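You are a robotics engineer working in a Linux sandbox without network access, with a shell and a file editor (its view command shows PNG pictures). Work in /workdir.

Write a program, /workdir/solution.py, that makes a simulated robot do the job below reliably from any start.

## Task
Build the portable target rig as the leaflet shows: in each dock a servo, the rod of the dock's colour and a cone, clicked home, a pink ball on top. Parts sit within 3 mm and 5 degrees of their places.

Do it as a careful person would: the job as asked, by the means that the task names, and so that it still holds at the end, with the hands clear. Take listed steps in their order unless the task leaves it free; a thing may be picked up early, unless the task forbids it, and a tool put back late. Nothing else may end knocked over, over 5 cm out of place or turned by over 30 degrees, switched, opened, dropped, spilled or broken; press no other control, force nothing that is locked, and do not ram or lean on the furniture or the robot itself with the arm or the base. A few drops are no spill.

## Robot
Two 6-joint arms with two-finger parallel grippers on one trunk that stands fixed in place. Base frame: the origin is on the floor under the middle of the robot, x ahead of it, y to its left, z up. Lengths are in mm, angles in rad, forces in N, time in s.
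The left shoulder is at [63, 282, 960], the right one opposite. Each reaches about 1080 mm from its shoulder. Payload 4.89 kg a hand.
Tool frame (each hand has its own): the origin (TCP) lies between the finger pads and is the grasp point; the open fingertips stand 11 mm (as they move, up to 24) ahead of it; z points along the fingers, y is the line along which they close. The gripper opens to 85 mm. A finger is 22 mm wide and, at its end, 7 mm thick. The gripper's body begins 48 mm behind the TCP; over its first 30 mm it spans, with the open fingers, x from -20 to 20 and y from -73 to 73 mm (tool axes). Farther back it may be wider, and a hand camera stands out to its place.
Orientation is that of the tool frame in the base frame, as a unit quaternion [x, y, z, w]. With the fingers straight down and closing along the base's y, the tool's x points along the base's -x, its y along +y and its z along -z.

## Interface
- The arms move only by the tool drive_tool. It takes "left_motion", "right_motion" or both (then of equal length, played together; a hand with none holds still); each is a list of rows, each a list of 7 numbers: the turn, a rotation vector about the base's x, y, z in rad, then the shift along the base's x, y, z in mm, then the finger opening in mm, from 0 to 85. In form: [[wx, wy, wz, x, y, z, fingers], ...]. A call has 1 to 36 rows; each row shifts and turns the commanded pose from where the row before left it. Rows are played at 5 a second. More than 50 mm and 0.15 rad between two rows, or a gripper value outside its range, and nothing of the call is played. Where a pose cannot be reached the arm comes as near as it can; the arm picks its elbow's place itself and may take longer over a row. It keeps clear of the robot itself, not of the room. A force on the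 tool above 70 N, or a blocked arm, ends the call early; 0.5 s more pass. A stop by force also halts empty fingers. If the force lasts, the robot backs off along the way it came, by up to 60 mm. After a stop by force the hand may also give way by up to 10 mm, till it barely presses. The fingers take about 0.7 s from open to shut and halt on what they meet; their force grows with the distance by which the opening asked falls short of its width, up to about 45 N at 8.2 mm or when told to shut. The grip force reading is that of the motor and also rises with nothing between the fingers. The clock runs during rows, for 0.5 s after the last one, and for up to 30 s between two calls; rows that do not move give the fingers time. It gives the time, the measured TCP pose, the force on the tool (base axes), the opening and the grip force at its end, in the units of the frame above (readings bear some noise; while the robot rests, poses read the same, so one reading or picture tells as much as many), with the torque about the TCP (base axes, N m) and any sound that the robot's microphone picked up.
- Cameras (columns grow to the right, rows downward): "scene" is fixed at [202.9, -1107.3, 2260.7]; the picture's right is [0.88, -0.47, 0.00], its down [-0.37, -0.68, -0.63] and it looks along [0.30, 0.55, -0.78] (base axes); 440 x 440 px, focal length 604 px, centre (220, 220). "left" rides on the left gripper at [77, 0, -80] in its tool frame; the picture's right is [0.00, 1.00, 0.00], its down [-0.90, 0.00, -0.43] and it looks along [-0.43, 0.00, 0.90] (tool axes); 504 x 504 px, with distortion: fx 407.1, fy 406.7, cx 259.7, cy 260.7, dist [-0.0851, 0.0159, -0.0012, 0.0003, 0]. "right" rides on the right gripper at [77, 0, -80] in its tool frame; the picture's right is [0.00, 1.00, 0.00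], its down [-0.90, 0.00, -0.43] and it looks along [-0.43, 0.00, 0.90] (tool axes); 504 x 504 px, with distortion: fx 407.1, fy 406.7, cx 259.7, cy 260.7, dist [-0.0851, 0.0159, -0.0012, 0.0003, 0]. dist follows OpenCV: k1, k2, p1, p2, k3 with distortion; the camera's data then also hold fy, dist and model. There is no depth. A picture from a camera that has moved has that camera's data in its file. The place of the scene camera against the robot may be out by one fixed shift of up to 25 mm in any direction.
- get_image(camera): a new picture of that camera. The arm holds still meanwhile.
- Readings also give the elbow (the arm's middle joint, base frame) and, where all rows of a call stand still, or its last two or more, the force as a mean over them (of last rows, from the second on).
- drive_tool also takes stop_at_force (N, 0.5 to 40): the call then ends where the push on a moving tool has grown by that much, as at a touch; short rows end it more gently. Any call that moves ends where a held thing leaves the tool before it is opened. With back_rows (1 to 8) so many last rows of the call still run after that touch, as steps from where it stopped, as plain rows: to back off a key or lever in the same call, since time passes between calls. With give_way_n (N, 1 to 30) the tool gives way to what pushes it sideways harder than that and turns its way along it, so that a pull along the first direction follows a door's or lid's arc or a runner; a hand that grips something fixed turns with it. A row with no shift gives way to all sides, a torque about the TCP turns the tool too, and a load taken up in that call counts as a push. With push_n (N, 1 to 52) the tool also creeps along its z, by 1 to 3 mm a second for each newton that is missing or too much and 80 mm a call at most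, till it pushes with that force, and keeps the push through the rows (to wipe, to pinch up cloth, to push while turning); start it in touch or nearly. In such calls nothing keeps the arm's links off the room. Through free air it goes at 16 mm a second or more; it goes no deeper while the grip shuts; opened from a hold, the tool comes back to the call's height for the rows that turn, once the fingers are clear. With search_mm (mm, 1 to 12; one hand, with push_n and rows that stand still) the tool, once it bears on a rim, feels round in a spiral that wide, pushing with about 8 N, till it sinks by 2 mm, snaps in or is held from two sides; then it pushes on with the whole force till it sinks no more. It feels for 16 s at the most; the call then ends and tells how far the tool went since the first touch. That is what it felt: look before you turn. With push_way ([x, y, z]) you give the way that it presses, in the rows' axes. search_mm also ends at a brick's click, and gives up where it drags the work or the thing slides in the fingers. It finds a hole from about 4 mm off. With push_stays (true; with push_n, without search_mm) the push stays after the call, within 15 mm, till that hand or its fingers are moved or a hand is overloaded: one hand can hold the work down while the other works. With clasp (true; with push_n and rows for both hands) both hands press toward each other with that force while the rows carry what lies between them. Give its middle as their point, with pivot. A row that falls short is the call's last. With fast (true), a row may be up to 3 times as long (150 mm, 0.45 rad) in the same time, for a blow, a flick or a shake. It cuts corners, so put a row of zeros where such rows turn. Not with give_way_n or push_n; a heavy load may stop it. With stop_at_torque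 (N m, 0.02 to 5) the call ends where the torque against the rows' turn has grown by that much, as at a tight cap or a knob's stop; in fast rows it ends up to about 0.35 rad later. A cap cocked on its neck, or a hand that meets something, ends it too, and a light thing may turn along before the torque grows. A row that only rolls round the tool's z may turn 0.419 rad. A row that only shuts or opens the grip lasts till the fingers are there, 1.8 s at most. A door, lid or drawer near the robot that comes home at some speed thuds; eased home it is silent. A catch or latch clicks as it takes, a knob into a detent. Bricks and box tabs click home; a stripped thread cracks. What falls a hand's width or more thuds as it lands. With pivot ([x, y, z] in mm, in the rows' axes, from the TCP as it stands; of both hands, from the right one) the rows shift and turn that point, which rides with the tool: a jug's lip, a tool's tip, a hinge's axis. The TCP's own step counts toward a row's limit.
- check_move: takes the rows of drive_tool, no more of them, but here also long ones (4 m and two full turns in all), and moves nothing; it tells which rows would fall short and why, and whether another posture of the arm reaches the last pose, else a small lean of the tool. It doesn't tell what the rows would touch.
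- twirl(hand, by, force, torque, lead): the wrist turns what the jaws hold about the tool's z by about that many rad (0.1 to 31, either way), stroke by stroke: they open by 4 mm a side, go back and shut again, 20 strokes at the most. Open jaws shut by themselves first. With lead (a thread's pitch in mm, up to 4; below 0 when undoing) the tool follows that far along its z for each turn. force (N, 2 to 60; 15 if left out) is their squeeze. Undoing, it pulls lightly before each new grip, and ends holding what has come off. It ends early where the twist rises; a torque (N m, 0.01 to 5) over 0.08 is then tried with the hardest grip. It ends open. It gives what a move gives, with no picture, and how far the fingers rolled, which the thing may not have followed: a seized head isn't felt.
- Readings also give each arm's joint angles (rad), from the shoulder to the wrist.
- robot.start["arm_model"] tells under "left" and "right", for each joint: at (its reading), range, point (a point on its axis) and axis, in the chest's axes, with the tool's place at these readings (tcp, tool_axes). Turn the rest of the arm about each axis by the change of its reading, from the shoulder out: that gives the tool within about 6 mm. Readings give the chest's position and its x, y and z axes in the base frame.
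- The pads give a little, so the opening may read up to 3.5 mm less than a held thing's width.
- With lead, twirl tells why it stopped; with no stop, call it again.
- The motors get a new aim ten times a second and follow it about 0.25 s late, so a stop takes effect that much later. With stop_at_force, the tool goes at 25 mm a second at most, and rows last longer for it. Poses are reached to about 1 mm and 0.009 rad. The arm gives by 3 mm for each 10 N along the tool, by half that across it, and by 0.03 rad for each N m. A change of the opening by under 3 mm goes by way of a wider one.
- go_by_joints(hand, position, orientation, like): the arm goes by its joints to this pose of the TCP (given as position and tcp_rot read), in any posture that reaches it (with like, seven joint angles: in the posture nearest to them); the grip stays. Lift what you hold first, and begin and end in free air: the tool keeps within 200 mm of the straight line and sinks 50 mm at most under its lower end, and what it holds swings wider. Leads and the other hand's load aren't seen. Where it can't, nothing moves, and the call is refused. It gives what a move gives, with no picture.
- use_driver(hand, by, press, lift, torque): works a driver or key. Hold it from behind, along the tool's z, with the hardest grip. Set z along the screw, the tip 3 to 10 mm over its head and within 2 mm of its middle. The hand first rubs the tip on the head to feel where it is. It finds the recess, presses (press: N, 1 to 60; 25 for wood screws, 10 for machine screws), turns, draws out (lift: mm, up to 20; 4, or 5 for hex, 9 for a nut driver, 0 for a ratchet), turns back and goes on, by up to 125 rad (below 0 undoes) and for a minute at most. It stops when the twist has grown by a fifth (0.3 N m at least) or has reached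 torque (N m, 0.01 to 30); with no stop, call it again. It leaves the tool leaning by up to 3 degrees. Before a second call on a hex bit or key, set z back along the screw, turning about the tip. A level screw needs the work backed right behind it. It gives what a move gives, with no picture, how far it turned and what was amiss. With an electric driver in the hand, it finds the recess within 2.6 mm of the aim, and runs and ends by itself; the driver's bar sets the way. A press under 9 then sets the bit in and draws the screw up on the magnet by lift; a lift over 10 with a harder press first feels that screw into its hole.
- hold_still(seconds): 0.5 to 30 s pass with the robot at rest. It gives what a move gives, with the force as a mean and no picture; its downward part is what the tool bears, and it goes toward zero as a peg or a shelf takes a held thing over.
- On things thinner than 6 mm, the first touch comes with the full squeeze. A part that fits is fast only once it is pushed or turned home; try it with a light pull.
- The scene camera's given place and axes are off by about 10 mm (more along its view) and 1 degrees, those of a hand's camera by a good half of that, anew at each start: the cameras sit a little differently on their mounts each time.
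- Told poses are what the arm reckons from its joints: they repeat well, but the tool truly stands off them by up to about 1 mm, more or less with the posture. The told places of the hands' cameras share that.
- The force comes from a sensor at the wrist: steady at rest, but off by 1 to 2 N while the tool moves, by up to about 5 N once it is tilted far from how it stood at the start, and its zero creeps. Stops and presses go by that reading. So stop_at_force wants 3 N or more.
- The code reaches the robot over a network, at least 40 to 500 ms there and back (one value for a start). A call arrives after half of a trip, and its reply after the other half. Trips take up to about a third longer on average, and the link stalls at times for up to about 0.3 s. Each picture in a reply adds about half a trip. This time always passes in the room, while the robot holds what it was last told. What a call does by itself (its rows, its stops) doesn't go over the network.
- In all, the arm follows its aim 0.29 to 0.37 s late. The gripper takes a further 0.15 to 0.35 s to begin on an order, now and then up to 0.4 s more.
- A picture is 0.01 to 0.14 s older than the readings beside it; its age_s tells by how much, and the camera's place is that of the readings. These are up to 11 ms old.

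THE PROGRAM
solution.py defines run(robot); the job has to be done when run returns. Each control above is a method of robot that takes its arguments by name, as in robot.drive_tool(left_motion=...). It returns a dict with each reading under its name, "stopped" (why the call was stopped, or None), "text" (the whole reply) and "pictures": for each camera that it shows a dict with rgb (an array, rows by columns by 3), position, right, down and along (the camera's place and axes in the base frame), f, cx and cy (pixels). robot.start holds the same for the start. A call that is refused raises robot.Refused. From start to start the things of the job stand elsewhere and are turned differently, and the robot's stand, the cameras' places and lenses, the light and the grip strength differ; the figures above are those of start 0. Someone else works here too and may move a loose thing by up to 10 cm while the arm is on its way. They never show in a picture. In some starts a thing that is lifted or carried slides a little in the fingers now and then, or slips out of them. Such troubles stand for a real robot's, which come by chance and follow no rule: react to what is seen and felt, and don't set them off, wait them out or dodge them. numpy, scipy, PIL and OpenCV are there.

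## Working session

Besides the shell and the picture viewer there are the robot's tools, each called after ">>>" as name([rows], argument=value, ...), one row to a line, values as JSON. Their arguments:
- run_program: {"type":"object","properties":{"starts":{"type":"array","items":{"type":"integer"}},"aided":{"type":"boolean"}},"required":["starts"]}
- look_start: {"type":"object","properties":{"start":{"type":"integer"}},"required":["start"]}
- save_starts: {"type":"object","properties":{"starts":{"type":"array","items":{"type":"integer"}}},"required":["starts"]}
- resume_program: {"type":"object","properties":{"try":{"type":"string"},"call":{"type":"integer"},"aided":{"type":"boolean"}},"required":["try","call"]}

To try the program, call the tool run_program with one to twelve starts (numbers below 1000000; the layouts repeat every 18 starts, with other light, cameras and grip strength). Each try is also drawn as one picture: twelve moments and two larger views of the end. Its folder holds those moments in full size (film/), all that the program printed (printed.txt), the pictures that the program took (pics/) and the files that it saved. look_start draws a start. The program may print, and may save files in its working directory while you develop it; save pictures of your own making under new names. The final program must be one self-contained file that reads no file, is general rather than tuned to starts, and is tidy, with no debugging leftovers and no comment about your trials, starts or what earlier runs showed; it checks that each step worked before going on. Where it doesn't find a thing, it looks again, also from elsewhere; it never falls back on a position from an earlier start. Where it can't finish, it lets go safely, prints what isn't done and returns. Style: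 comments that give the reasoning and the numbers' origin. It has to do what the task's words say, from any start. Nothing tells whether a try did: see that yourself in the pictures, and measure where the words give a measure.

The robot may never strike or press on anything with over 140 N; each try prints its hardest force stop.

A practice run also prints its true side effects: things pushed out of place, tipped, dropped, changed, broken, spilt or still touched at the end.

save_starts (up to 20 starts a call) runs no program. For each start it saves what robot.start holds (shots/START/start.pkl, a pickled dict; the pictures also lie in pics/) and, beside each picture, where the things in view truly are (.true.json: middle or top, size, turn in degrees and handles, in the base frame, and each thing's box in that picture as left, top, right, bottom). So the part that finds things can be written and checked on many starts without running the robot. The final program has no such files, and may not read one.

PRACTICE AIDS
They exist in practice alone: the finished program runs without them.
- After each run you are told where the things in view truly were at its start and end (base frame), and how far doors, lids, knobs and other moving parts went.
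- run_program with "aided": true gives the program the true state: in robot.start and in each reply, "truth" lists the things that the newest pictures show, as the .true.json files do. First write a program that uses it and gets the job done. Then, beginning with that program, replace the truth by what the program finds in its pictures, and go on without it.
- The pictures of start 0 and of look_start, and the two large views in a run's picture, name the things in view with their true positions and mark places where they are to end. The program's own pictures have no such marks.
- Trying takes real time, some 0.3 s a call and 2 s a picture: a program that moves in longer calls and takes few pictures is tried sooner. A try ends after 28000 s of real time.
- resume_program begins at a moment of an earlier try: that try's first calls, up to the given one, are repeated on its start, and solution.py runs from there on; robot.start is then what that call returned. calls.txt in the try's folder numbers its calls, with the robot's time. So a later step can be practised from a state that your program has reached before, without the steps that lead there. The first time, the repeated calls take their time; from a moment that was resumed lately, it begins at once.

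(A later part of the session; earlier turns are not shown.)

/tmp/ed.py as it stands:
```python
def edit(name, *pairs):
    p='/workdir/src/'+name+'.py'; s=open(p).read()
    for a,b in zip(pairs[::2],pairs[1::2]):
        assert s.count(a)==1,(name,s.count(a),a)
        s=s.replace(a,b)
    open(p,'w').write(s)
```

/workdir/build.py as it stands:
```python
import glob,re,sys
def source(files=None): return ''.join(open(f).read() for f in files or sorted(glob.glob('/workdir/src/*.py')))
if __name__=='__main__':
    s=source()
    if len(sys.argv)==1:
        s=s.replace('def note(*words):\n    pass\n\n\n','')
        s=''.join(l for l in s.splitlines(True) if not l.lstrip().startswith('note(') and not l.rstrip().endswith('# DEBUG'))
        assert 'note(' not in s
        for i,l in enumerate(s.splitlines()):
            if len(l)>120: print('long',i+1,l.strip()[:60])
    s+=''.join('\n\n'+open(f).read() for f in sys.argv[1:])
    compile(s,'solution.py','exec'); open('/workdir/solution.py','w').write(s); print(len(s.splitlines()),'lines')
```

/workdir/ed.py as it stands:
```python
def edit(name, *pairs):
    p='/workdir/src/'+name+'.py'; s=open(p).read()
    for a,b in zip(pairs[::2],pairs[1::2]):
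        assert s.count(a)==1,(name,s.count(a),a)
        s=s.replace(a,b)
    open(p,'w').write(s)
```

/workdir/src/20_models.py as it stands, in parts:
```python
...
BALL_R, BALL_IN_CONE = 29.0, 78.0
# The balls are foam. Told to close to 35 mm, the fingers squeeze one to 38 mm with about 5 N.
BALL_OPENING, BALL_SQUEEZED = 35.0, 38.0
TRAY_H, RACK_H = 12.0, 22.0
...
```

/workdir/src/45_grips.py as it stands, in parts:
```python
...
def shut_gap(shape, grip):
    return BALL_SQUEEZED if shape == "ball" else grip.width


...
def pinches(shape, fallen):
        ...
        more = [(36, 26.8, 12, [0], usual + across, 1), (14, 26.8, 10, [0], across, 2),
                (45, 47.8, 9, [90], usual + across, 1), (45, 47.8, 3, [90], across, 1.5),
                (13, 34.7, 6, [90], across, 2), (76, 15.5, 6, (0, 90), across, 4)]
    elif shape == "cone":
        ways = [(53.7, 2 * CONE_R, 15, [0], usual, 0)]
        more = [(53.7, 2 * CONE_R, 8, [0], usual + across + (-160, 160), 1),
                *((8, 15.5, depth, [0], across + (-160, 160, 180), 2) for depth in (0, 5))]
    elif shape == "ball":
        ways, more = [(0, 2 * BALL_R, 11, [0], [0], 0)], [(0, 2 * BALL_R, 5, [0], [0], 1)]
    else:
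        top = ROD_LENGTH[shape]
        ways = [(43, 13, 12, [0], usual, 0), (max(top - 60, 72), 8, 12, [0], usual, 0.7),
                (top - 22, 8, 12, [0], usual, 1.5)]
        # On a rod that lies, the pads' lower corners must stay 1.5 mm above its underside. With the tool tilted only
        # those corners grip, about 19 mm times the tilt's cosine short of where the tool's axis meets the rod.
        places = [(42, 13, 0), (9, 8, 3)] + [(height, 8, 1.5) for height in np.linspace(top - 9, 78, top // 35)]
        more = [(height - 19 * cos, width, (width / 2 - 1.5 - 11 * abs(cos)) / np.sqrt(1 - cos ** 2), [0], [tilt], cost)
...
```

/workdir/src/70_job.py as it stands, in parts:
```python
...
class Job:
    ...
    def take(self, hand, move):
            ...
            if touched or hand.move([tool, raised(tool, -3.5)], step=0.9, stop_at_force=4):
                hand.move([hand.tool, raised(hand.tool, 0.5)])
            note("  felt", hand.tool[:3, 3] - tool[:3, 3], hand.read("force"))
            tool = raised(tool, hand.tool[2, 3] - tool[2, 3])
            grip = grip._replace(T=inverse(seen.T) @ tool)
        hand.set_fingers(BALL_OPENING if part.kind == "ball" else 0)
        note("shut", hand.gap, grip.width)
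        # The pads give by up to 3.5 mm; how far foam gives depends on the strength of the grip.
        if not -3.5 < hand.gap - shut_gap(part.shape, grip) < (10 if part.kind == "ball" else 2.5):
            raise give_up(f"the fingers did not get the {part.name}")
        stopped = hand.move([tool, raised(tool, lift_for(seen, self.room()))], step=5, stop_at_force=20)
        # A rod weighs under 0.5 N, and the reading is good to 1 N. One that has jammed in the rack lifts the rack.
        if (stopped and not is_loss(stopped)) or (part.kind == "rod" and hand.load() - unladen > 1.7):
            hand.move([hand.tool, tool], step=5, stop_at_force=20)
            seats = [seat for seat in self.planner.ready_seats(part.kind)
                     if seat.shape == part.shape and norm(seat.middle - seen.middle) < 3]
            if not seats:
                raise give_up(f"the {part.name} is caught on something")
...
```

>>> resume_program(try="019_start49", call=392)

```text
start 49: the program ran to its end; ended at 1270 s after 140 calls; force stops 0; side effects: none; picture: runs/021_start49/film.png
truly, at the start (base frame, mm): target ball middle [999.0, -292.0, 769.0], turned -6.0 degrees; target ball middle [711.0, -667.0, 769.0], turned 157.0 degrees; target ball middle [783.0, -558.0, 775.0], turned -90.0 degrees; target ball middle [640.0, -240.0, 769.0], turned 161.0 degrees; target ball middle [732.0, -334.0, 775.0], turned -52.0 degrees; target servo middle [723.0, 251.0, 782.0], turned -125.0 degrees; red grip rod middle [836.0, 250.0, 787.0], turned -116.0 degrees; ball cone middle [1014.0, -178.0, 769.0], turned -16.0 degrees; target servo middle [651.0, 14.0, 782.0], turned -140.0 degrees; blue grip rod middle [945.0, 313.0, 827.0], turned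 -116.0 degrees; ball cone middle [914.0, -455.0, 779.0], turned 87.0 degrees; target servo middle [670.0, -89.0, 782.0], turned -6.0 degrees; yellow grip rod middle [867.0, 313.0, 797.0], turned -116.0 degrees; ball cone middle [858.0, -564.0, 779.0], turned -108.0 degrees; target servo middle [652.0, 158.0, 782.0], turned -67.0 degrees; green grip rod middle [883.0, 188.0, 817.0], turned -116.0 degrees
truly, at the end (base frame, mm): target ball middle [943.0, -318.0, 769.0], turned -104.0 degrees; target ball middle [870.0, -45.0, 1048.0], turned -157.0 degrees; target ball middle [783.0, -558.0, 775.0], turned -90.0 degrees; target ball middle [790.0, 30.0, 968.0], turned 163.0 degrees; target ball middle [790.0, -120.0, 988.0], turned -123.0 degrees; target servo middle [870.0, -45.0, 795.0], turned -90.0 degrees; red grip rod middle [790.0, 30.0, 862.0], turned -132.0 degrees; ball cone middle [790.0, -120.0, 939.0], turned -151.0 degrees; target servo middle [790.0, -120.0, 795.0], turned -90.0 degrees; blue grip rod middle [870.0, -45.0, 902.0], turned -131.0 degrees; ball cone middle [790.0, 30.0, 919.0], turned 131.0 degrees; target servo middle [870.0, -195.0, 795.0], turned -90.0 degrees; yellow grip rod middle [790.0, -120.0, 872.0], turned -147.0 degrees; ball cone middle [870.0, -45.0, 999.0], turned -80.0 degrees; target servo middle [790.0, -270.0, 795.0], turned -90.0 degrees; green grip rod middle [870.0, -195.0, 892.0], turned -143.0 degrees
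11 35 m0.84 shut 35.6 11.7N z 20.9 r 27.9 | lifted 36.4 2.3N None | later 35.3 None  the held thing left the tool; the comma
11 40 m0.05 shut 40.9 4.0N z 25.5 r 35.5 | lifted 40.9 3.5N z 28.8 r 35.9 | later 40.9 z 25.5 r 37.0 None
11 45 m0.50 shut 45.9 2.2N z 6.7 r 25.2 | lifted 45.9 2.3N z 12.0 r 29.2 | later 45.9 z 12.0 r 29.1 None
15 35 m0.86 shut 35.3 7.8N z 2.6 r 24.6 | lifted 35.3 6.8N z 7.6 r 28.5 | later 35.3 z 7.6 r 28.5 None
15 40 m0.81 shut 39.2 4.8N z 6.1 r 25.0 | lifted 39.2 4.9N z 11.2 r 28.8 | later 39.2 z 11.0 r 28.6 None
15 45 m0.76 shut 46.5 2.5N z 8.0 r 24.1 | lifted 46.5 1.7N z 15.0 r 29.3 | later 46.5 z 15.0 r 29.3 None
19 35 m0.79 shut 37.2 5.9N z 1.5 r 24.4 | lifted 37.2 6.1N z 6.7 r 28.6 | later 37.2 z 12.6 r 26.0 None
19 45 m0.78 shut 45.9 1.9N z -1.2 r 23.4 | lifted 45.9 1.7N z 5.6 r 28.9 | later 45.9 z 5.6 r 28.9 None
11 35 m0.81 shut 34.4 25.3N z 9.3 r 24.9 | lifted 38.1 0.8N None | later 35.3 None None
15 40 m0.07 shut 40.9 3.3N z 23.2 r 38.5 | lifted 40.9 2.7N z 23.0 r 38.6 | later 40.9 z 23.2 r 38.5 None
15 49 m0.65 shut 46.8 2.0N z 2.7 r 25.0 | lifted 46.8 1.9N z 8.2 r 29.4 | later 46.8 z 8.2 r 29.4 None
```

```bash
cd /workdir; python3 - <<'E'
from ed import edit
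edit('20_models','''# The balls are foam. Told to close to 35 mm, the fingers squeeze one to 38 mm with about 5 N.
BALL_OPENING, BALL_SQUEEZED = 35.0, 38.0''','''# The balls are foam. Told to close to 43 mm, the fingers hold one with about 3 N; a harder squeeze may pop it out.
BALL_OPENING, BALL_SQUEEZED = 43.0, 44.0''')
edit('45_grips','[(0, 2 * BALL_R, 11, [0], [0], 0)], [(0, 2 * BALL_R, 5, [0], [0], 1)]','[(0, 2 * BALL_R, 12, [0], [0], 0)], [(0, 2 * BALL_R, 6, [0], [0], 1)]')
edit('70_job','''        if not -3.5 < hand.gap - shut_gap(part.shape, grip) < (10 if part.kind == "ball" else 2.5):
''','''        least, most = (-6, 7) if part.kind == "ball" else (-3.5, 2.5)
        if not least < hand.gap - shut_gap(part.shape, grip) < most:
''')
E
echo 46; grep -B7 -A4 "PRINT the" runs/019_start46/log.txt | cut -c1-150; echo 52; grep -B4 -A14 "PRINT the cone has" runs/019_start52/log.txt | cut -c1-150;  grep -B12 -A9 "PRINT the cone could" runs/019_start52/log.txt | cut -c1-150
```

```text
46
 103.9 set [0.5 0.2 -1.8] [0.1 0.2 -0.2]
 107.9 after #25  0.76 [0.0 0.0 0.0 -0.7 -0.1 -0.0]
 107.9 move right servo(661,49,781 l0)->white cost 3.7 tilt 24 w47
 119.5 take #26  0.82 [-0.1 0.0 0.4 -0.4 1.2 0.4]
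 127.8 shut 48.00 47.80
 130.2 held #27  0.58 [-1.2 0.0 -0.1 -0.0 0.1 -0.3] 48.00
 135.4   ! right [787.7 -220.2 835.6] stopped in row 13 (right hand): the held thing left the tool; the commanded pose is now the measured one {} None
 138.1 PRINT the servo has slipped from the fingers; looking again
 156.8 found servo [752.7 -200.7 776.4] 76.89
 156.8 stock 20
 156.8 move right servo(752,-200,776 l76)->red cost 9.3 tilt 32 w15
 168.4 take #34  0.68 [-0.2 0.1 0.6 -0.5 0.3 -0.2]
--
 307.8   press [1.5 0.1 -0.1] True [0.7 -0.8 -1.7]
 311.9 after #50  0.76 [-0.2 -0.0 0.3 0.0 0.1 0.1]
 311.9 move left servo(801,411,781 l0)->blue cost 4.3 tilt 12 w26
 322.8 take #51  0.76 [-0.0 -0.0 -0.2 0.1 0.1 -0.1]
 330.9 shut 27.20 26.80
 333.3 held #52  0.46 [-0.2 -0.0 0.1 -0.1 0.1 -0.1] 27.20
 338.2   ! left [835.5 309.8 872.0] stopped in row 9 (left hand): the held thing left the tool; the commanded pose is now the measured one {} None
 340.9 PRINT the servo has slipped from the fingers; looking again
 358.4 found servo [866.5 450.3 753.6] 89.82
 358.4 stock 20
 358.4 move left servo(866,450,753 l89)->blue cost 10.8 tilt 45 w47
 371.2 take #59  0.59 [-1.0 -0.0 0.3 -0.2 -0.4 -0.4]
--
 560.0 held #81  0.48 [-0.2 -0.6 -0.0 0.0 -0.1 -0.7] 8.00
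 560.0 seat #81  0.75 [0.2 -0.1 -0.1 0.2 0.2 -0.2]
 565.6   press [0.4 -0.0 -0.5] True [-1.0 -0.1 3.6]
 570.0 after #82  0.70 [-0.0 0.0 0.0 -0.2 0.0 -0.4]
 578.9 move right cone(914,-446,778 l0)->red cost 3.7 tilt 24 w48
 584.6 take #83  0.87 [0.0 -0.0 0.0 0.5 0.2 -0.1]
 591.6 shut 0.00 48.80
 595.9 PRINT the fingers did not get the cone; looking again
 610.3 found cone [889.3 -376.8 768.8] 72.13
 610.3 stock 20
 617.6 move left cone(665,-209,768 l0)->red cost 3.7 tilt 24 w48
 624.3 take #88  0.85 [-0.0 -0.1 -0.0 -0.3 -0.2 -0.4]
52
 547.5 take #78  0.89 [0.0 -0.0 -0.0 0.0 -0.0 -0.2]
 555.0 shut 47.10 48.80
 557.5 held #79  0.89 [-0.8 -0.5 -0.0 0.5 -0.6 -1.1] 47.10
 560.8   ! right [894.9 -129.0 1052.0] stopped in row 11 (right hand): the held thing left the tool; the commanded pose is now the measured one {} thu
 562.9 PRINT the cone has slipped from the fingers; looking again
 580.6 found cone [839.5 -188.2 778.9] 179.65
 580.6 stock 20
 592.6 move right cone(839,-188,778 l179)->[660.0 -32.0 756.5] cost 19.7 tilt 120 w15
 598.5 take #85  0.76 [-0.1 0.1 -0.0 -0.2 -0.4 0.1]
 605.2 shut 14.30 15.50
 607.8 held #86  0.57 [-0.9 1.4 0.0 1.2 0.0 6.5] 14.30
 611.5 held #87  0.53 [-0.0 0.0 -0.0 -0.0 -0.0 0.0] 14.30
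 616.1 set [1.3 -0.2 -1.3] [-0.2 -0.1 1.0]
 619.5 after #88  0.78 [-0.3 0.2 -0.0 -1.3 0.6 0.3]
 619.5 PRINT the cone could not be put in its place; looking again
 694.4 stock 20
 694.4 move right cone(839,-189,778 l179)->[708.0 256.0 756.5] cost 21.2 tilt 120 w15
 708.9 take #111  0.79 [0.1 0.0 0.0 -0.3 0.5 -0.2]
 715.5 shut 14.30 15.50
 557.5 held #79  0.89 [-0.8 -0.5 -0.0 0.5 -0.6 -1.1] 47.10
 560.8   ! right [894.9 -129.0 1052.0] stopped in row 11 (right hand): the held thing left the tool; the commanded pose is now the measured one {} thu
 562.9 PRINT the cone has slipped from the fingers; looking again
 580.6 found cone [839.5 -188.2 778.9] 179.65
 580.6 stock 20
 592.6 move right cone(839,-188,778 l179)->[660.0 -32.0 756.5] cost 19.7 tilt 120 w15
 598.5 take #85  0.76 [-0.1 0.1 -0.0 -0.2 -0.4 0.1]
 605.2 shut 14.30 15.50
 607.8 held #86  0.57 [-0.9 1.4 0.0 1.2 0.0 6.5] 14.30
 611.5 held #87  0.53 [-0.0 0.0 -0.0 -0.0 -0.0 0.0] 14.30
 616.1 set [1.3 -0.2 -1.3] [-0.2 -0.1 1.0]
 619.5 after #88  0.78 [-0.3 0.2 -0.0 -1.3 0.6 0.3]
 619.5 PRINT the cone could not be put in its place; looking again
 694.4 stock 20
 694.4 move right cone(839,-189,778 l179)->[708.0 256.0 756.5] cost 21.2 tilt 120 w15
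 708.9 take #111  0.79 [0.1 0.0 0.0 -0.3 0.5 -0.2]
 715.5 shut 14.30 15.50
 718.1 held #112  0.62 [-0.1 -0.2 0.0 0.7 0.2 -0.5] 14.30
 729.7 held #113  0.62 [-0.1 -0.2 0.0 0.7 0.2 -0.5] 14.30
 734.1 set [1.2 0.2 -0.0] [0.5 -0.8 3.1]
 737.4 after #114  0.83 [-0.2 -0.3 0.0 0.2 0.8 0.0]
 749.1 move left cone(708,256,756 l71)->white cost 5.3 tilt 40 w48
```

```bash
cd /workdir; python3 build.py x_debug.py
```

```text
2352 lines
```

>>> run_program(starts=[44,45,47,49,50,51])

```text
start 44: the program ran to its end; ended at 858 s after 376 calls; force stops 0; side effects: none; picture: runs/022_start44/film.png
truly, at the start (base frame, mm): target ball middle [1010.0, 44.0, 769.0], turned -16.0 degrees; target ball middle [1070.0, -191.0, 769.0], turned 137.0 degrees; target ball middle [850.0, -449.0, 769.0], turned -45.0 degrees; target ball middle [650.0, -82.0, 769.0], turned -124.0 degrees; target ball middle [707.0, -314.0, 775.0], turned -90.0 degrees; target servo middle [716.0, 459.0, 782.0], turned -177.0 degrees; red grip rod middle [849.0, 380.0, 787.0], turned -91.0 degrees; ball cone middle [992.0, 127.0, 769.0], turned 159.0 degrees; target servo middle [760.0, 354.0, 782.0], turned 47.0 degrees; blue grip rod middle [920.0, 484.0, 827.0], turned -91.0 degrees; ball cone middle [1048.0, -76.0, 769.0], turned -92.0 degrees; target servo middle [1034.0, 365.0, 782.0], turned -112.0 degrees; yellow grip rod middle [850.0, 450.0, 797.0], turned -91.0 degrees; ball cone middle [968.0, -438.0, 769.0], turned -143.0 degrees; target servo middle [672.0, 176.0, 782.0], turned -128.0 degrees; green grip rod middle [918.0, 344.0, 817.0], turned -91.0 degrees
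truly, at the end (base frame, mm): target ball middle [870.0, 155.0, 1048.0], turned 20.0 degrees; target ball middle [790.0, -70.0, 1008.0], turned 133.0 degrees; target ball middle [790.0, 80.0, 988.0], turned -3.0 degrees; target ball middle [790.0, 230.0, 968.0], turned -94.0 degrees; target ball middle [870.0, 5.0, 1028.0], turned -75.0 degrees; target servo middle [870.0, 155.0, 795.0], turned 90.0 degrees; red grip rod middle [790.0, 230.0, 862.0], turned -104.0 degrees; ball cone middle [790.0, -70.0, 959.0], turned -169.0 degrees; target servo middle [790.0, 80.0, 795.0], turned 90.0 degrees; blue grip rod middle [870.0, 155.0, 902.0], turned -124.0 degrees; ball cone middle [870.0, 5.0, 979.0], turned -106.0 degrees; target servo middle [790.0, 230.0, 795.0], turned -90.0 degrees; yellow grip rod middle [790.0, 80.0, 872.0], turned -111.0 degrees; ball cone middle [870.0, 155.0, 999.0], turned -96.0 degrees; target servo middle [870.0, 5.0, 795.0], turned -90.0 degrees; green grip rod middle [870.0, 5.0, 892.0], turned -106.0 degrees
The rig is built.
cpu 87 views 114 MB 265

start 45: the program ran to its end; ended at 833 s after 393 calls; force stops 0; side effects: none; picture: runs/022_start45/film.png
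truly, at the start (base frame, mm): target ball middle [652.0, -193.0, 769.0], turned -152.0 degrees; target ball middle [949.0, -125.0, 769.0], turned 66.0 degrees; target ball middle [790.0, -564.0, 769.0], turned 18.0 degrees; target ball middle [698.0, -324.0, 775.0], turned -84.0 degrees; target ball middle [669.0, -82.0, 769.0], turned 63.0 degrees; target servo middle [912.0, 264.0, 782.0], turned -50.0 degrees; red grip rod middle [757.0, 319.0, 787.0], turned -99.0 degrees; ball cone middle [756.0, -34.0, 779.0], turned -116.0 degrees; target servo middle [953.0, 444.0, 782.0], turned 69.0 degrees; blue grip rod middle [842.0, 412.0, 827.0], turned -99.0 degrees; ball cone middle [685.0, -410.0, 781.0], turned 44.0 degrees; target servo middle [649.0, 117.0, 782.0], turned 107.0 degrees; yellow grip rod middle [768.0, 388.0, 797.0], turned -99.0 degrees; ball cone middle [982.0, -479.0, 756.0], turned -168.0 degrees; target servo middle [668.0, 482.0, 782.0], turned 144.0 degrees; green grip rod middle [821.0, 274.0, 817.0], turned -99.0 degrees
truly, at the end (base frame, mm): target ball middle [870.0, 55.0, 1048.0], turned -144.0 degrees; target ball middle [870.0, -95.0, 1028.0], turned 66.0 degrees; target ball middle [790.0, -20.0, 988.0], turned 48.0 degrees; target ball middle [790.0, -170.0, 1008.0], turned -69.0 degrees; target ball middle [790.0, 130.0, 968.0], turned 77.0 degrees; target servo middle [870.0, 55.0, 795.0], turned -90.0 degrees; red grip rod middle [790.0, 130.0, 862.0], turned -116.0 degrees; ball cone middle [870.0, 55.0, 999.0], turned -86.0 degrees; target servo middle [790.0, -20.0, 795.0], turned 90.0 degrees; blue grip rod middle [870.0, 55.0, 902.0], turned -128.0 degrees; ball cone middle [790.0, -20.0, 939.0], turned 75.0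 degrees; target servo middle [790.0, -170.0, 795.0], turned 90.0 degrees; yellow grip rod middle [790.0, -20.0, 872.0], turned -128.0 degrees; ball cone middle [790.0, -170.0, 959.0], turned -38.0 degrees; target servo middle [870.0, -95.0, 795.0], turned 90.0 degrees; green grip rod middle [870.0, -95.0, 892.0], turned -133.0 degrees
The rig is built.
cpu 92 views 118 MB 258

start 47: the program ran to its end; ended at 921 s after 383 calls; force stops 0; side effects: none; picture: runs/022_start47/film.png
truly, at the start (base frame, mm): target ball middle [783.0, -282.0, 775.0], turned -90.0 degrees; target ball middle [783.0, -370.0, 775.0], turned -90.0 degrees; target ball middle [958.0, -175.0, 769.0], turned -64.0 degrees; target ball middle [697.0, -558.0, 769.0], turned -168.0 degrees; target ball middle [651.0, -380.0, 769.0], turned -9.0 degrees; target servo middle [660.0, 203.0, 782.0], turned 33.0 degrees; red grip rod middle [882.0, 274.0, 787.0], turned -60.0 degrees; ball cone middle [966.0, -460.0, 779.0], turned 3.0 degrees; target servo middle [697.0, 409.0, 782.0], turned 22.0 degrees; blue grip rod middle [890.0, 400.0, 827.0], turned -60.0 degrees; ball cone middle [695.0, -127.0, 769.0], turned 63.0 degrees; target servo middle [743.0, 305.0, 782.0], turned -5.0 degrees; yellow grip rod middle [847.0, 335.0, 797.0], turned -60.0 degrees; ball cone middle [849.0, -47.0, 779.0], turned 19.0 degrees; target servo middle [972.0, 141.0, 782.0], turned -68.0 degrees; green grip rod middle [960.0, 279.0, 817.0], turned -60.0 degrees
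truly, at the end (base frame, mm): target ball middle [870.0, -95.0, 1028.0], turned -89.0 degrees; target ball middle [790.0, -170.0, 1008.0], turned -75.0 degrees; target ball middle [790.0, -20.0, 988.0], turned -93.0 degrees; target ball middle [790.0, 130.0, 968.0], turned -105.0 degrees; target ball middle [870.0, 55.0, 1048.0], turned 5.0 degrees; target servo middle [870.0, -95.0, 795.0], turned 90.0 degrees; red grip rod middle [790.0, 130.0, 862.0], turned -76.0 degrees; ball cone middle [790.0, -20.0, 939.0], turned 32.0 degrees; target servo middle [870.0, 55.0, 795.0], turned -90.0 degrees; blue grip rod middle [870.0, 55.0, 902.0], turned -90.0 degrees; ball cone middle [790.0, 130.0, 919.0], turned 79.0 degrees; target servo middle [790.0, -20.0, 795.0], turned -90.0 degrees; yellow grip rod middle [790.0, -20.0, 872.0], turned -78.0 degrees; ball cone middle [870.0, -95.0, 979.0], turned 19.0 degrees; target servo middle [790.0, -170.0, 795.0], turned -90.0 degrees; green grip rod middle [870.0, -95.0, 892.0], turned -89.0 degrees
the ball has slipped from the fingers; looking again
The rig is built.
cpu 84 views 117 MB 257

start 49: the program ran to its end; ended at 855 s after 394 calls; force stops 0; side effects: none; picture: runs/022_start49/film.png
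truly, at the start (base frame, mm): target ball middle [999.0, -292.0, 769.0], turned -6.0 degrees; target ball middle [711.0, -667.0, 769.0], turned 157.0 degrees; target ball middle [783.0, -558.0, 775.0], turned -90.0 degrees; target ball middle [640.0, -240.0, 769.0], turned 161.0 degrees; target ball middle [732.0, -334.0, 775.0], turned -52.0 degrees; target servo middle [723.0, 251.0, 782.0], turned -125.0 degrees; red grip rod middle [836.0, 250.0, 787.0], turned -116.0 degrees; ball cone middle [1014.0, -178.0, 769.0], turned -16.0 degrees; target servo middle [651.0, 14.0, 782.0], turned -140.0 degrees; blue grip rod middle [945.0, 313.0, 827.0], turned -116.0 degrees; ball cone middle [914.0, -455.0, 779.0], turned 87.0 degrees; target servo middle [670.0, -89.0, 782.0], turned -6.0 degrees; yellow grip rod middle [867.0, 313.0, 797.0], turned -116.0 degrees; ball cone middle [858.0, -564.0, 779.0], turned -108.0 degrees; target servo middle [652.0, 158.0, 782.0], turned -67.0 degrees; green grip rod middle [883.0, 188.0, 817.0], turned -116.0 degrees
truly, at the end (base frame, mm): target ball middle [790.0, -120.0, 988.0], turned -53.0 degrees; target ball middle [870.0, -45.0, 1048.0], turned -158.0 degrees; target ball middle [790.0, -270.0, 1008.0], turned -45.0 degrees; target ball middle [790.0, 30.0, 968.0], turned -169.0 degrees; target ball middle [870.0, -195.0, 1028.0], turned -142.0 degrees; target servo middle [870.0, -45.0, 795.0], turned -89.0 degrees; red grip rod middle [790.0, 30.0, 862.0], turned -133.0 degrees; ball cone middle [790.0, -120.0, 939.0], turned -151.0 degrees; target servo middle [790.0, -120.0, 795.0], turned -89.0 degrees; blue grip rod middle [870.0, -45.0, 902.0], turned -133.0 degrees; ball cone middle [790.0, 30.0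, 919.0], turned 132.0 degrees; target servo middle [870.0, -195.0, 795.0], turned -90.0 degrees; yellow grip rod middle [790.0, -120.0, 872.0], turned -147.0 degrees; ball cone middle [870.0, -45.0, 999.0], turned -78.0 degrees; target servo middle [790.0, -270.0, 795.0], turned -90.0 degrees; green grip rod middle [870.0, -195.0, 892.0], turned -143.0 degrees
the ball has slid in the fingers; looking again
The rig is built.
cpu 93 views 118 MB 260

start 50: the program ran to its end; ended at 784 s after 385 calls; force stops 0; side effects: none; picture: runs/022_start50/film.png
truly, at the start (base frame, mm): target ball middle [675.0, -64.0, 769.0], turned 103.0 degrees; target ball middle [690.0, -152.0, 769.0], turned 177.0 degrees; target ball middle [786.0, -184.0, 775.0], turned -81.0 degrees; target ball middle [707.0, -276.0, 775.0], turned -90.0 degrees; target ball middle [692.0, -511.0, 769.0], turned -153.0 degrees; target servo middle [1077.0, 290.0, 782.0], turned -22.0 degrees; red grip rod middle [857.0, 311.0, 787.0], turned -88.0 degrees; ball cone middle [934.0, -146.0, 769.0], turned -43.0 degrees; target servo middle [675.0, 397.0, 782.0], turned 155.0 degrees; blue grip rod middle [923.0, 418.0, 827.0], turned -88.0 degrees; ball cone middle [896.0, -508.0, 769.0], turned -70.0 degrees; target servo middle [916.0, 493.0, 782.0], turned -108.0 degrees; yellow grip rod middle [854.0, 381.0, 797.0], turned -88.0 degrees; ball cone middle [1057.0, -297.0, 769.0], turned -56.0 degrees; target servo middle [1012.0, 288.0, 782.0], turned -87.0 degrees; green grip rod middle [928.0, 278.0, 817.0], turned -88.0 degrees
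truly, at the end (base frame, mm): target ball middle [790.0, 180.0, 968.0], turned 118.0 degrees; target ball middle [870.0, 105.0, 1048.0], turned -152.0 degrees; target ball middle [790.0, 30.0, 988.0], turned 1.0 degrees; target ball middle [790.0, -120.0, 1008.0], turned -75.0 degrees; target ball middle [870.0, -45.0, 1028.0], turned -123.0 degrees; target servo middle [790.0, 180.0, 795.0], turned -90.0 degrees; red grip rod middle [790.0, 180.0, 862.0], turned -106.0 degrees; ball cone middle [870.0, -45.0, 979.0], turned -43.0 degrees; target servo middle [870.0, -45.0, 795.0], turned 90.0 degrees; blue grip rod middle [870.0, 105.0, 902.0], turned -108.0 degrees; ball cone middle [790.0, 180.0, 919.0], turned -25.0 degrees; target servo middle [790.0, -120.0, 795.0], turned -90.0 degrees; yellow grip rod middle [790.0, 30.0, 872.0], turned -116.0 degrees; ball cone middle [790.0, -120.0, 959.0], turned -70.0 degrees; target servo middle [870.0, 105.0, 795.0], turned -90.0 degrees; green grip rod middle [870.0, -45.0, 892.0], turned -102.0 degrees
The rig is built.
cpu 78 views 114 MB 259

start 51: the program ran to its end; ended at 1411 s after 664 calls; force stops 0; side effects: rt cone2 on the floor; picture: runs/022_start51/film.png
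truly, at the start (base frame, mm): target ball middle [671.0, 43.0, 769.0], turned 66.0 degrees; target ball middle [1048.0, -142.0, 769.0], turned 151.0 degrees; target ball middle [958.0, -451.0, 769.0], turned -149.0 degrees; target ball middle [698.0, -309.0, 775.0], turned -175.0 degrees; target ball middle [861.0, -481.0, 769.0], turned 131.0 degrees; target servo middle [1042.0, 574.0, 782.0], turned -3.0 degrees; red grip rod middle [810.0, 396.0, 787.0], turned -85.0 degrees; ball cone middle [698.0, -435.0, 769.0], turned 153.0 degrees; target servo middle [641.0, 164.0, 782.0], turned -69.0 degrees; blue grip rod middle [871.0, 507.0, 827.0], turned -85.0 degrees; ball cone middle [964.0, 40.0, 769.0], turned -145.0 degrees; target servo middle [1041.0, 141.0, 782.0], turned 78.0 degrees; yellow grip rod middle [804.0, 466.0, 797.0], turned -85.0 degrees; ball cone middle [770.0, -234.0, 781.0], turned 153.0 degrees; target servo middle [684.0, 292.0, 782.0], turned -99.0 degrees; green grip rod middle [883.0, 367.0, 817.0], turned -85.0 degrees
truly, at the end (base frame, mm): target ball middle [790.0, 230.0, 968.0], turned 82.0 degrees; target ball middle [870.0, 5.0, 1028.0], turned 151.0 degrees; target ball middle [870.0, 155.0, 1048.0], turned -102.0 degrees; target ball middle [698.0, -309.0, 775.0], turned -175.0 degrees; target ball middle [790.0, 80.0, 988.0], turned 176.0 degrees; target servo middle [790.0, 230.0, 795.0], turned 90.0 degrees; red grip rod middle [790.0, 230.0, 862.0], turned -100.0 degrees; ball cone middle [790.0, 80.0, 939.0], turned -163.0 degrees; target servo middle [790.0, -70.0, 795.0], turned -90.0 degrees; blue grip rod middle [870.0, 155.0, 902.0], turned -109.0 degrees; target servo middle [870.0, 155.0, 795.0], turned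 90.0 degrees; yellow grip rod middle [790.0, 80.0, 872.0], turned -112.0 degrees; ball cone middle [870.0, 155.0, 999.0], turned 168.0 degrees; target servo middle [870.0, 5.0, 795.0], turned -90.0 degrees; green grip rod middle [870.0, 5.0, 892.0], turned -99.0 degrees; ball cone middle [870.0, 5.0, 979.0], turned -32.0 degrees
the cone has slipped from the fingers; looking again
the servo has slipped from the fingers; looking again
Not done: the cone in the white dock, the ball in the white dock.
cpu 330 views 248 MB 273
```

```bash
cd /workdir && wc -l src/*.py && ls runs | tail -20
```

```text
   167 src/10_geometry.py
   212 src/20_models.py
   282 src/30_vision.py
    90 src/35_plate.py
   143 src/37_ground.py
   235 src/40_arm.py
   160 src/45_grips.py
   204 src/47_plan.py
    98 src/50_hands.py
   212 src/60_finding.py
    70 src/65_close.py
   426 src/70_job.py
  2299 total
018_start41
019_start42
019_start43
019_start44
019_start45
019_start46
019_start47
019_start48
019_start49
019_start50
019_start51
019_start52
019_start53
021_start49
022_start44
022_start45
022_start47
022_start49
022_start50
022_start51
```

```bash
cd /workdir && ls runs/022_start51 | head; grep -n -i "slip\|slid\|fell\|lost\|thud\|not done\|built" runs/022_start51/log.txt | head -30; cat runs/022_start51/printed.txt | tail -30
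```

```text
calls.txt
dump.pkl
film
film.png
log.txt
pics
printed.txt
solution.py
33: 147.2   ! left [776.7 351.0 876.0] stopped in row 15 (left hand): the held thing left the tool; the commanded pose is now the measured one {} thud, thud
34: 149.1 PRINT the cone has slipped from the fingers; looking again
66: 473.4   ! left [971.0 332.2 903.6] stopped in row 14 (left hand): the held thing left the tool; the commanded pose is now the measured one {} thud
67: 475.3 PRINT the servo has slipped from the fingers; looking again
208:1410.9 PRINT Not done: the cone in the white dock, the ball in the white dock.
the cone has slipped from the fingers; looking again
the servo has slipped from the fingers; looking again
Not done: the cone in the white dock, the ball in the white dock.
cpu 330 views 248 MB 273
```

```bash
cd /workdir && sed -n 1,70p runs/022_start51/log.txt | cut -c1-220
```

```text
  70.0 found cone [827.7 -137.2 768.3] 0.00
  70.0 found cone [964.9 39.8 768.8] 0.00
  70.0 found ball [671.2 42.7 769.0] 0.00
  70.0 found ball [699.1 -309.4 773.6] 0.00
  70.0 found cone [698.9 -435.2 768.4] 0.00
  70.0 found cone [870.1 -313.0 778.7] 0.00
  70.0 found ball [958.3 -451.5 768.7] 0.00
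  70.0 found ball [861.5 -481.8 768.6] 0.00
  70.0 found ball [1049.3 -142.2 768.5] 0.00
  70.0 found servo [1040.4 140.5 783.1] 0.00
  70.0 found cone [770.7 -233.7 780.5] 0.00
  70.0 found white [877.6 436.6 806.5] 0.00
  70.0 found servo [699.4 487.2 781.9] 0.00
  70.0 found servo [1041.4 573.8 782.9] 0.00
  70.0 found servo [641.8 163.6 781.8] 0.00
  70.0 found servo [684.5 292.1 781.3] 0.00
  70.0 found green [883.5 366.9 816.3] 0.00
  70.0 found blue [871.5 506.4 826.4] 0.00
  70.0 found red [810.7 395.7 786.2] 0.00
  70.0 found yellow [804.9 465.4 796.3] 0.00
  70.0 stock 20
 102.2 move left cone(827,-137,768 l0)->[684.0 -80.0 768.8] cost 3.7 tilt 24 w48
 108.4 take #22  0.88 [-0.0 -0.0 0.0 0.2 -0.0 -0.1]
 116.0 shut 48.80 48.80
 118.5 held #23  0.64 [-0.4 -0.1 0.0 0.4 -0.3 -0.2] 48.80
 120.9 held #24  0.87 [-0.5 -0.2 -0.0 1.3 -0.4 -0.9] 48.80
 125.0 set [-0.1 0.1 -0.6] [-0.4 1.3 0.5]
 128.7 after #25  0.84 [-0.0 -0.1 0.0 -0.5 0.1 -0.4]
 128.7 move left cone(964,39,768 l0)->[732.0 616.0 768.8] cost 3.8 tilt 32 w48
 132.6 take #26  0.87 [-0.0 -0.0 0.0 0.2 0.1 -0.3]
 140.2 shut 48.40 48.80
 142.7 held #27  0.81 [0.2 0.2 0.0 -0.1 0.3 -0.2] 48.40
 147.2   ! left [776.7 351.0 876.0] stopped in row 15 (left hand): the held thing left the tool; the commanded pose is now the measured one {} thud, thud
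 149.1 PRINT the cone has slipped from the fingers; looking again
 164.2 stock 19
 234.5 stock 19
 331.3 stock 19
 331.3 move right servo(641,163,781 l0)->white cost 3.8 tilt 24 w47
 366.1 take #78  0.82 [-0.0 -0.0 -0.1 -0.5 0.6 -0.0]
 373.5 shut 48.00 47.80
 375.6 held #79  0.56 [-0.6 0.2 -0.2 -0.2 -0.5 -1.0] 48.00
 379.8 held #80  0.63 [-0.7 0.2 0.0 -0.2 -0.4 -1.1] 48.00
 379.8 seat #80  0.79 642.86 [0.1 -0.0 0.0 0.0 0.3 0.1]
 384.6   press [0.9 0.1 0.1] True [4.0 0.6 1.0]
 388.6 after #81  0.79 [-0.1 -0.0 0.1 -0.4 0.5 0.1]
 397.9 move left servo(684,292,781 l0)->green cost 3.8 tilt 24 w47
 402.2 take #82  0.85 [0.1 -0.0 0.3 -0.2 0.8 0.1]
 409.5 shut 48.00 47.80
 411.6 held #83  0.72 [-1.1 0.1 0.2 -0.1 0.1 -0.3] 48.00
 415.1 held #84  0.61 [-0.6 0.1 0.0 -0.1 -0.2 0.1] 48.00
 415.1 seat #84  0.57 435.24 [0.0 0.1 -0.0 0.2 -0.1 -0.1]
 419.4   press [0.8 0.4 -0.3] True [1.3 1.0 -0.2]
 422.9 after #85  0.75 [-0.0 0.0 -0.1 0.2 0.6 0.0]
 422.9 move left servo(699,487,781 l0)->yellow cost 3.9 tilt 24 w47
 430.0 take #86  0.77 [0.0 -0.0 -0.2 -0.0 0.9 -0.0]
 437.5 shut 48.00 47.80
 439.6 held #87  0.67 [-0.9 0.2 0.5 -0.2 0.7 -0.4] 48.00
 444.6 held #88  0.74 [-0.9 -0.0 -0.1 0.0 0.8 -0.5] 48.00
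 444.6 seat #88  0.87 689.38 [0.0 0.0 0.0 0.4 0.1 -0.1]
 448.8   press [1.5 0.1 -0.7] True [2.3 0.7 -0.3]
 452.2 after #89  0.79 [-0.1 -0.0 -0.3 0.1 0.6 0.1]
 452.2 move left servo(1041,573,782 l0)->blue cost 4.9 tilt 32 w26
 460.5 take #90  0.76 [0.0 0.0 0.4 1.0 0.1 -0.2]
 467.4 shut 26.90 26.80
 469.6 held #91  0.72 [0.0 0.3 0.1 -0.5 0.0 -0.8] 26.90
 473.4   ! left [971.0 332.2 903.6] stopped in row 14 (left hand): the held thing left the tool; the commanded pose is now the measured one {} thud
 475.3 PRINT the servo has slipped from the fingers; looking again
 487.6 found servo [944.4 462.6 753.8] 89.45
 487.6 stock 19
 563.3 stock 19
```

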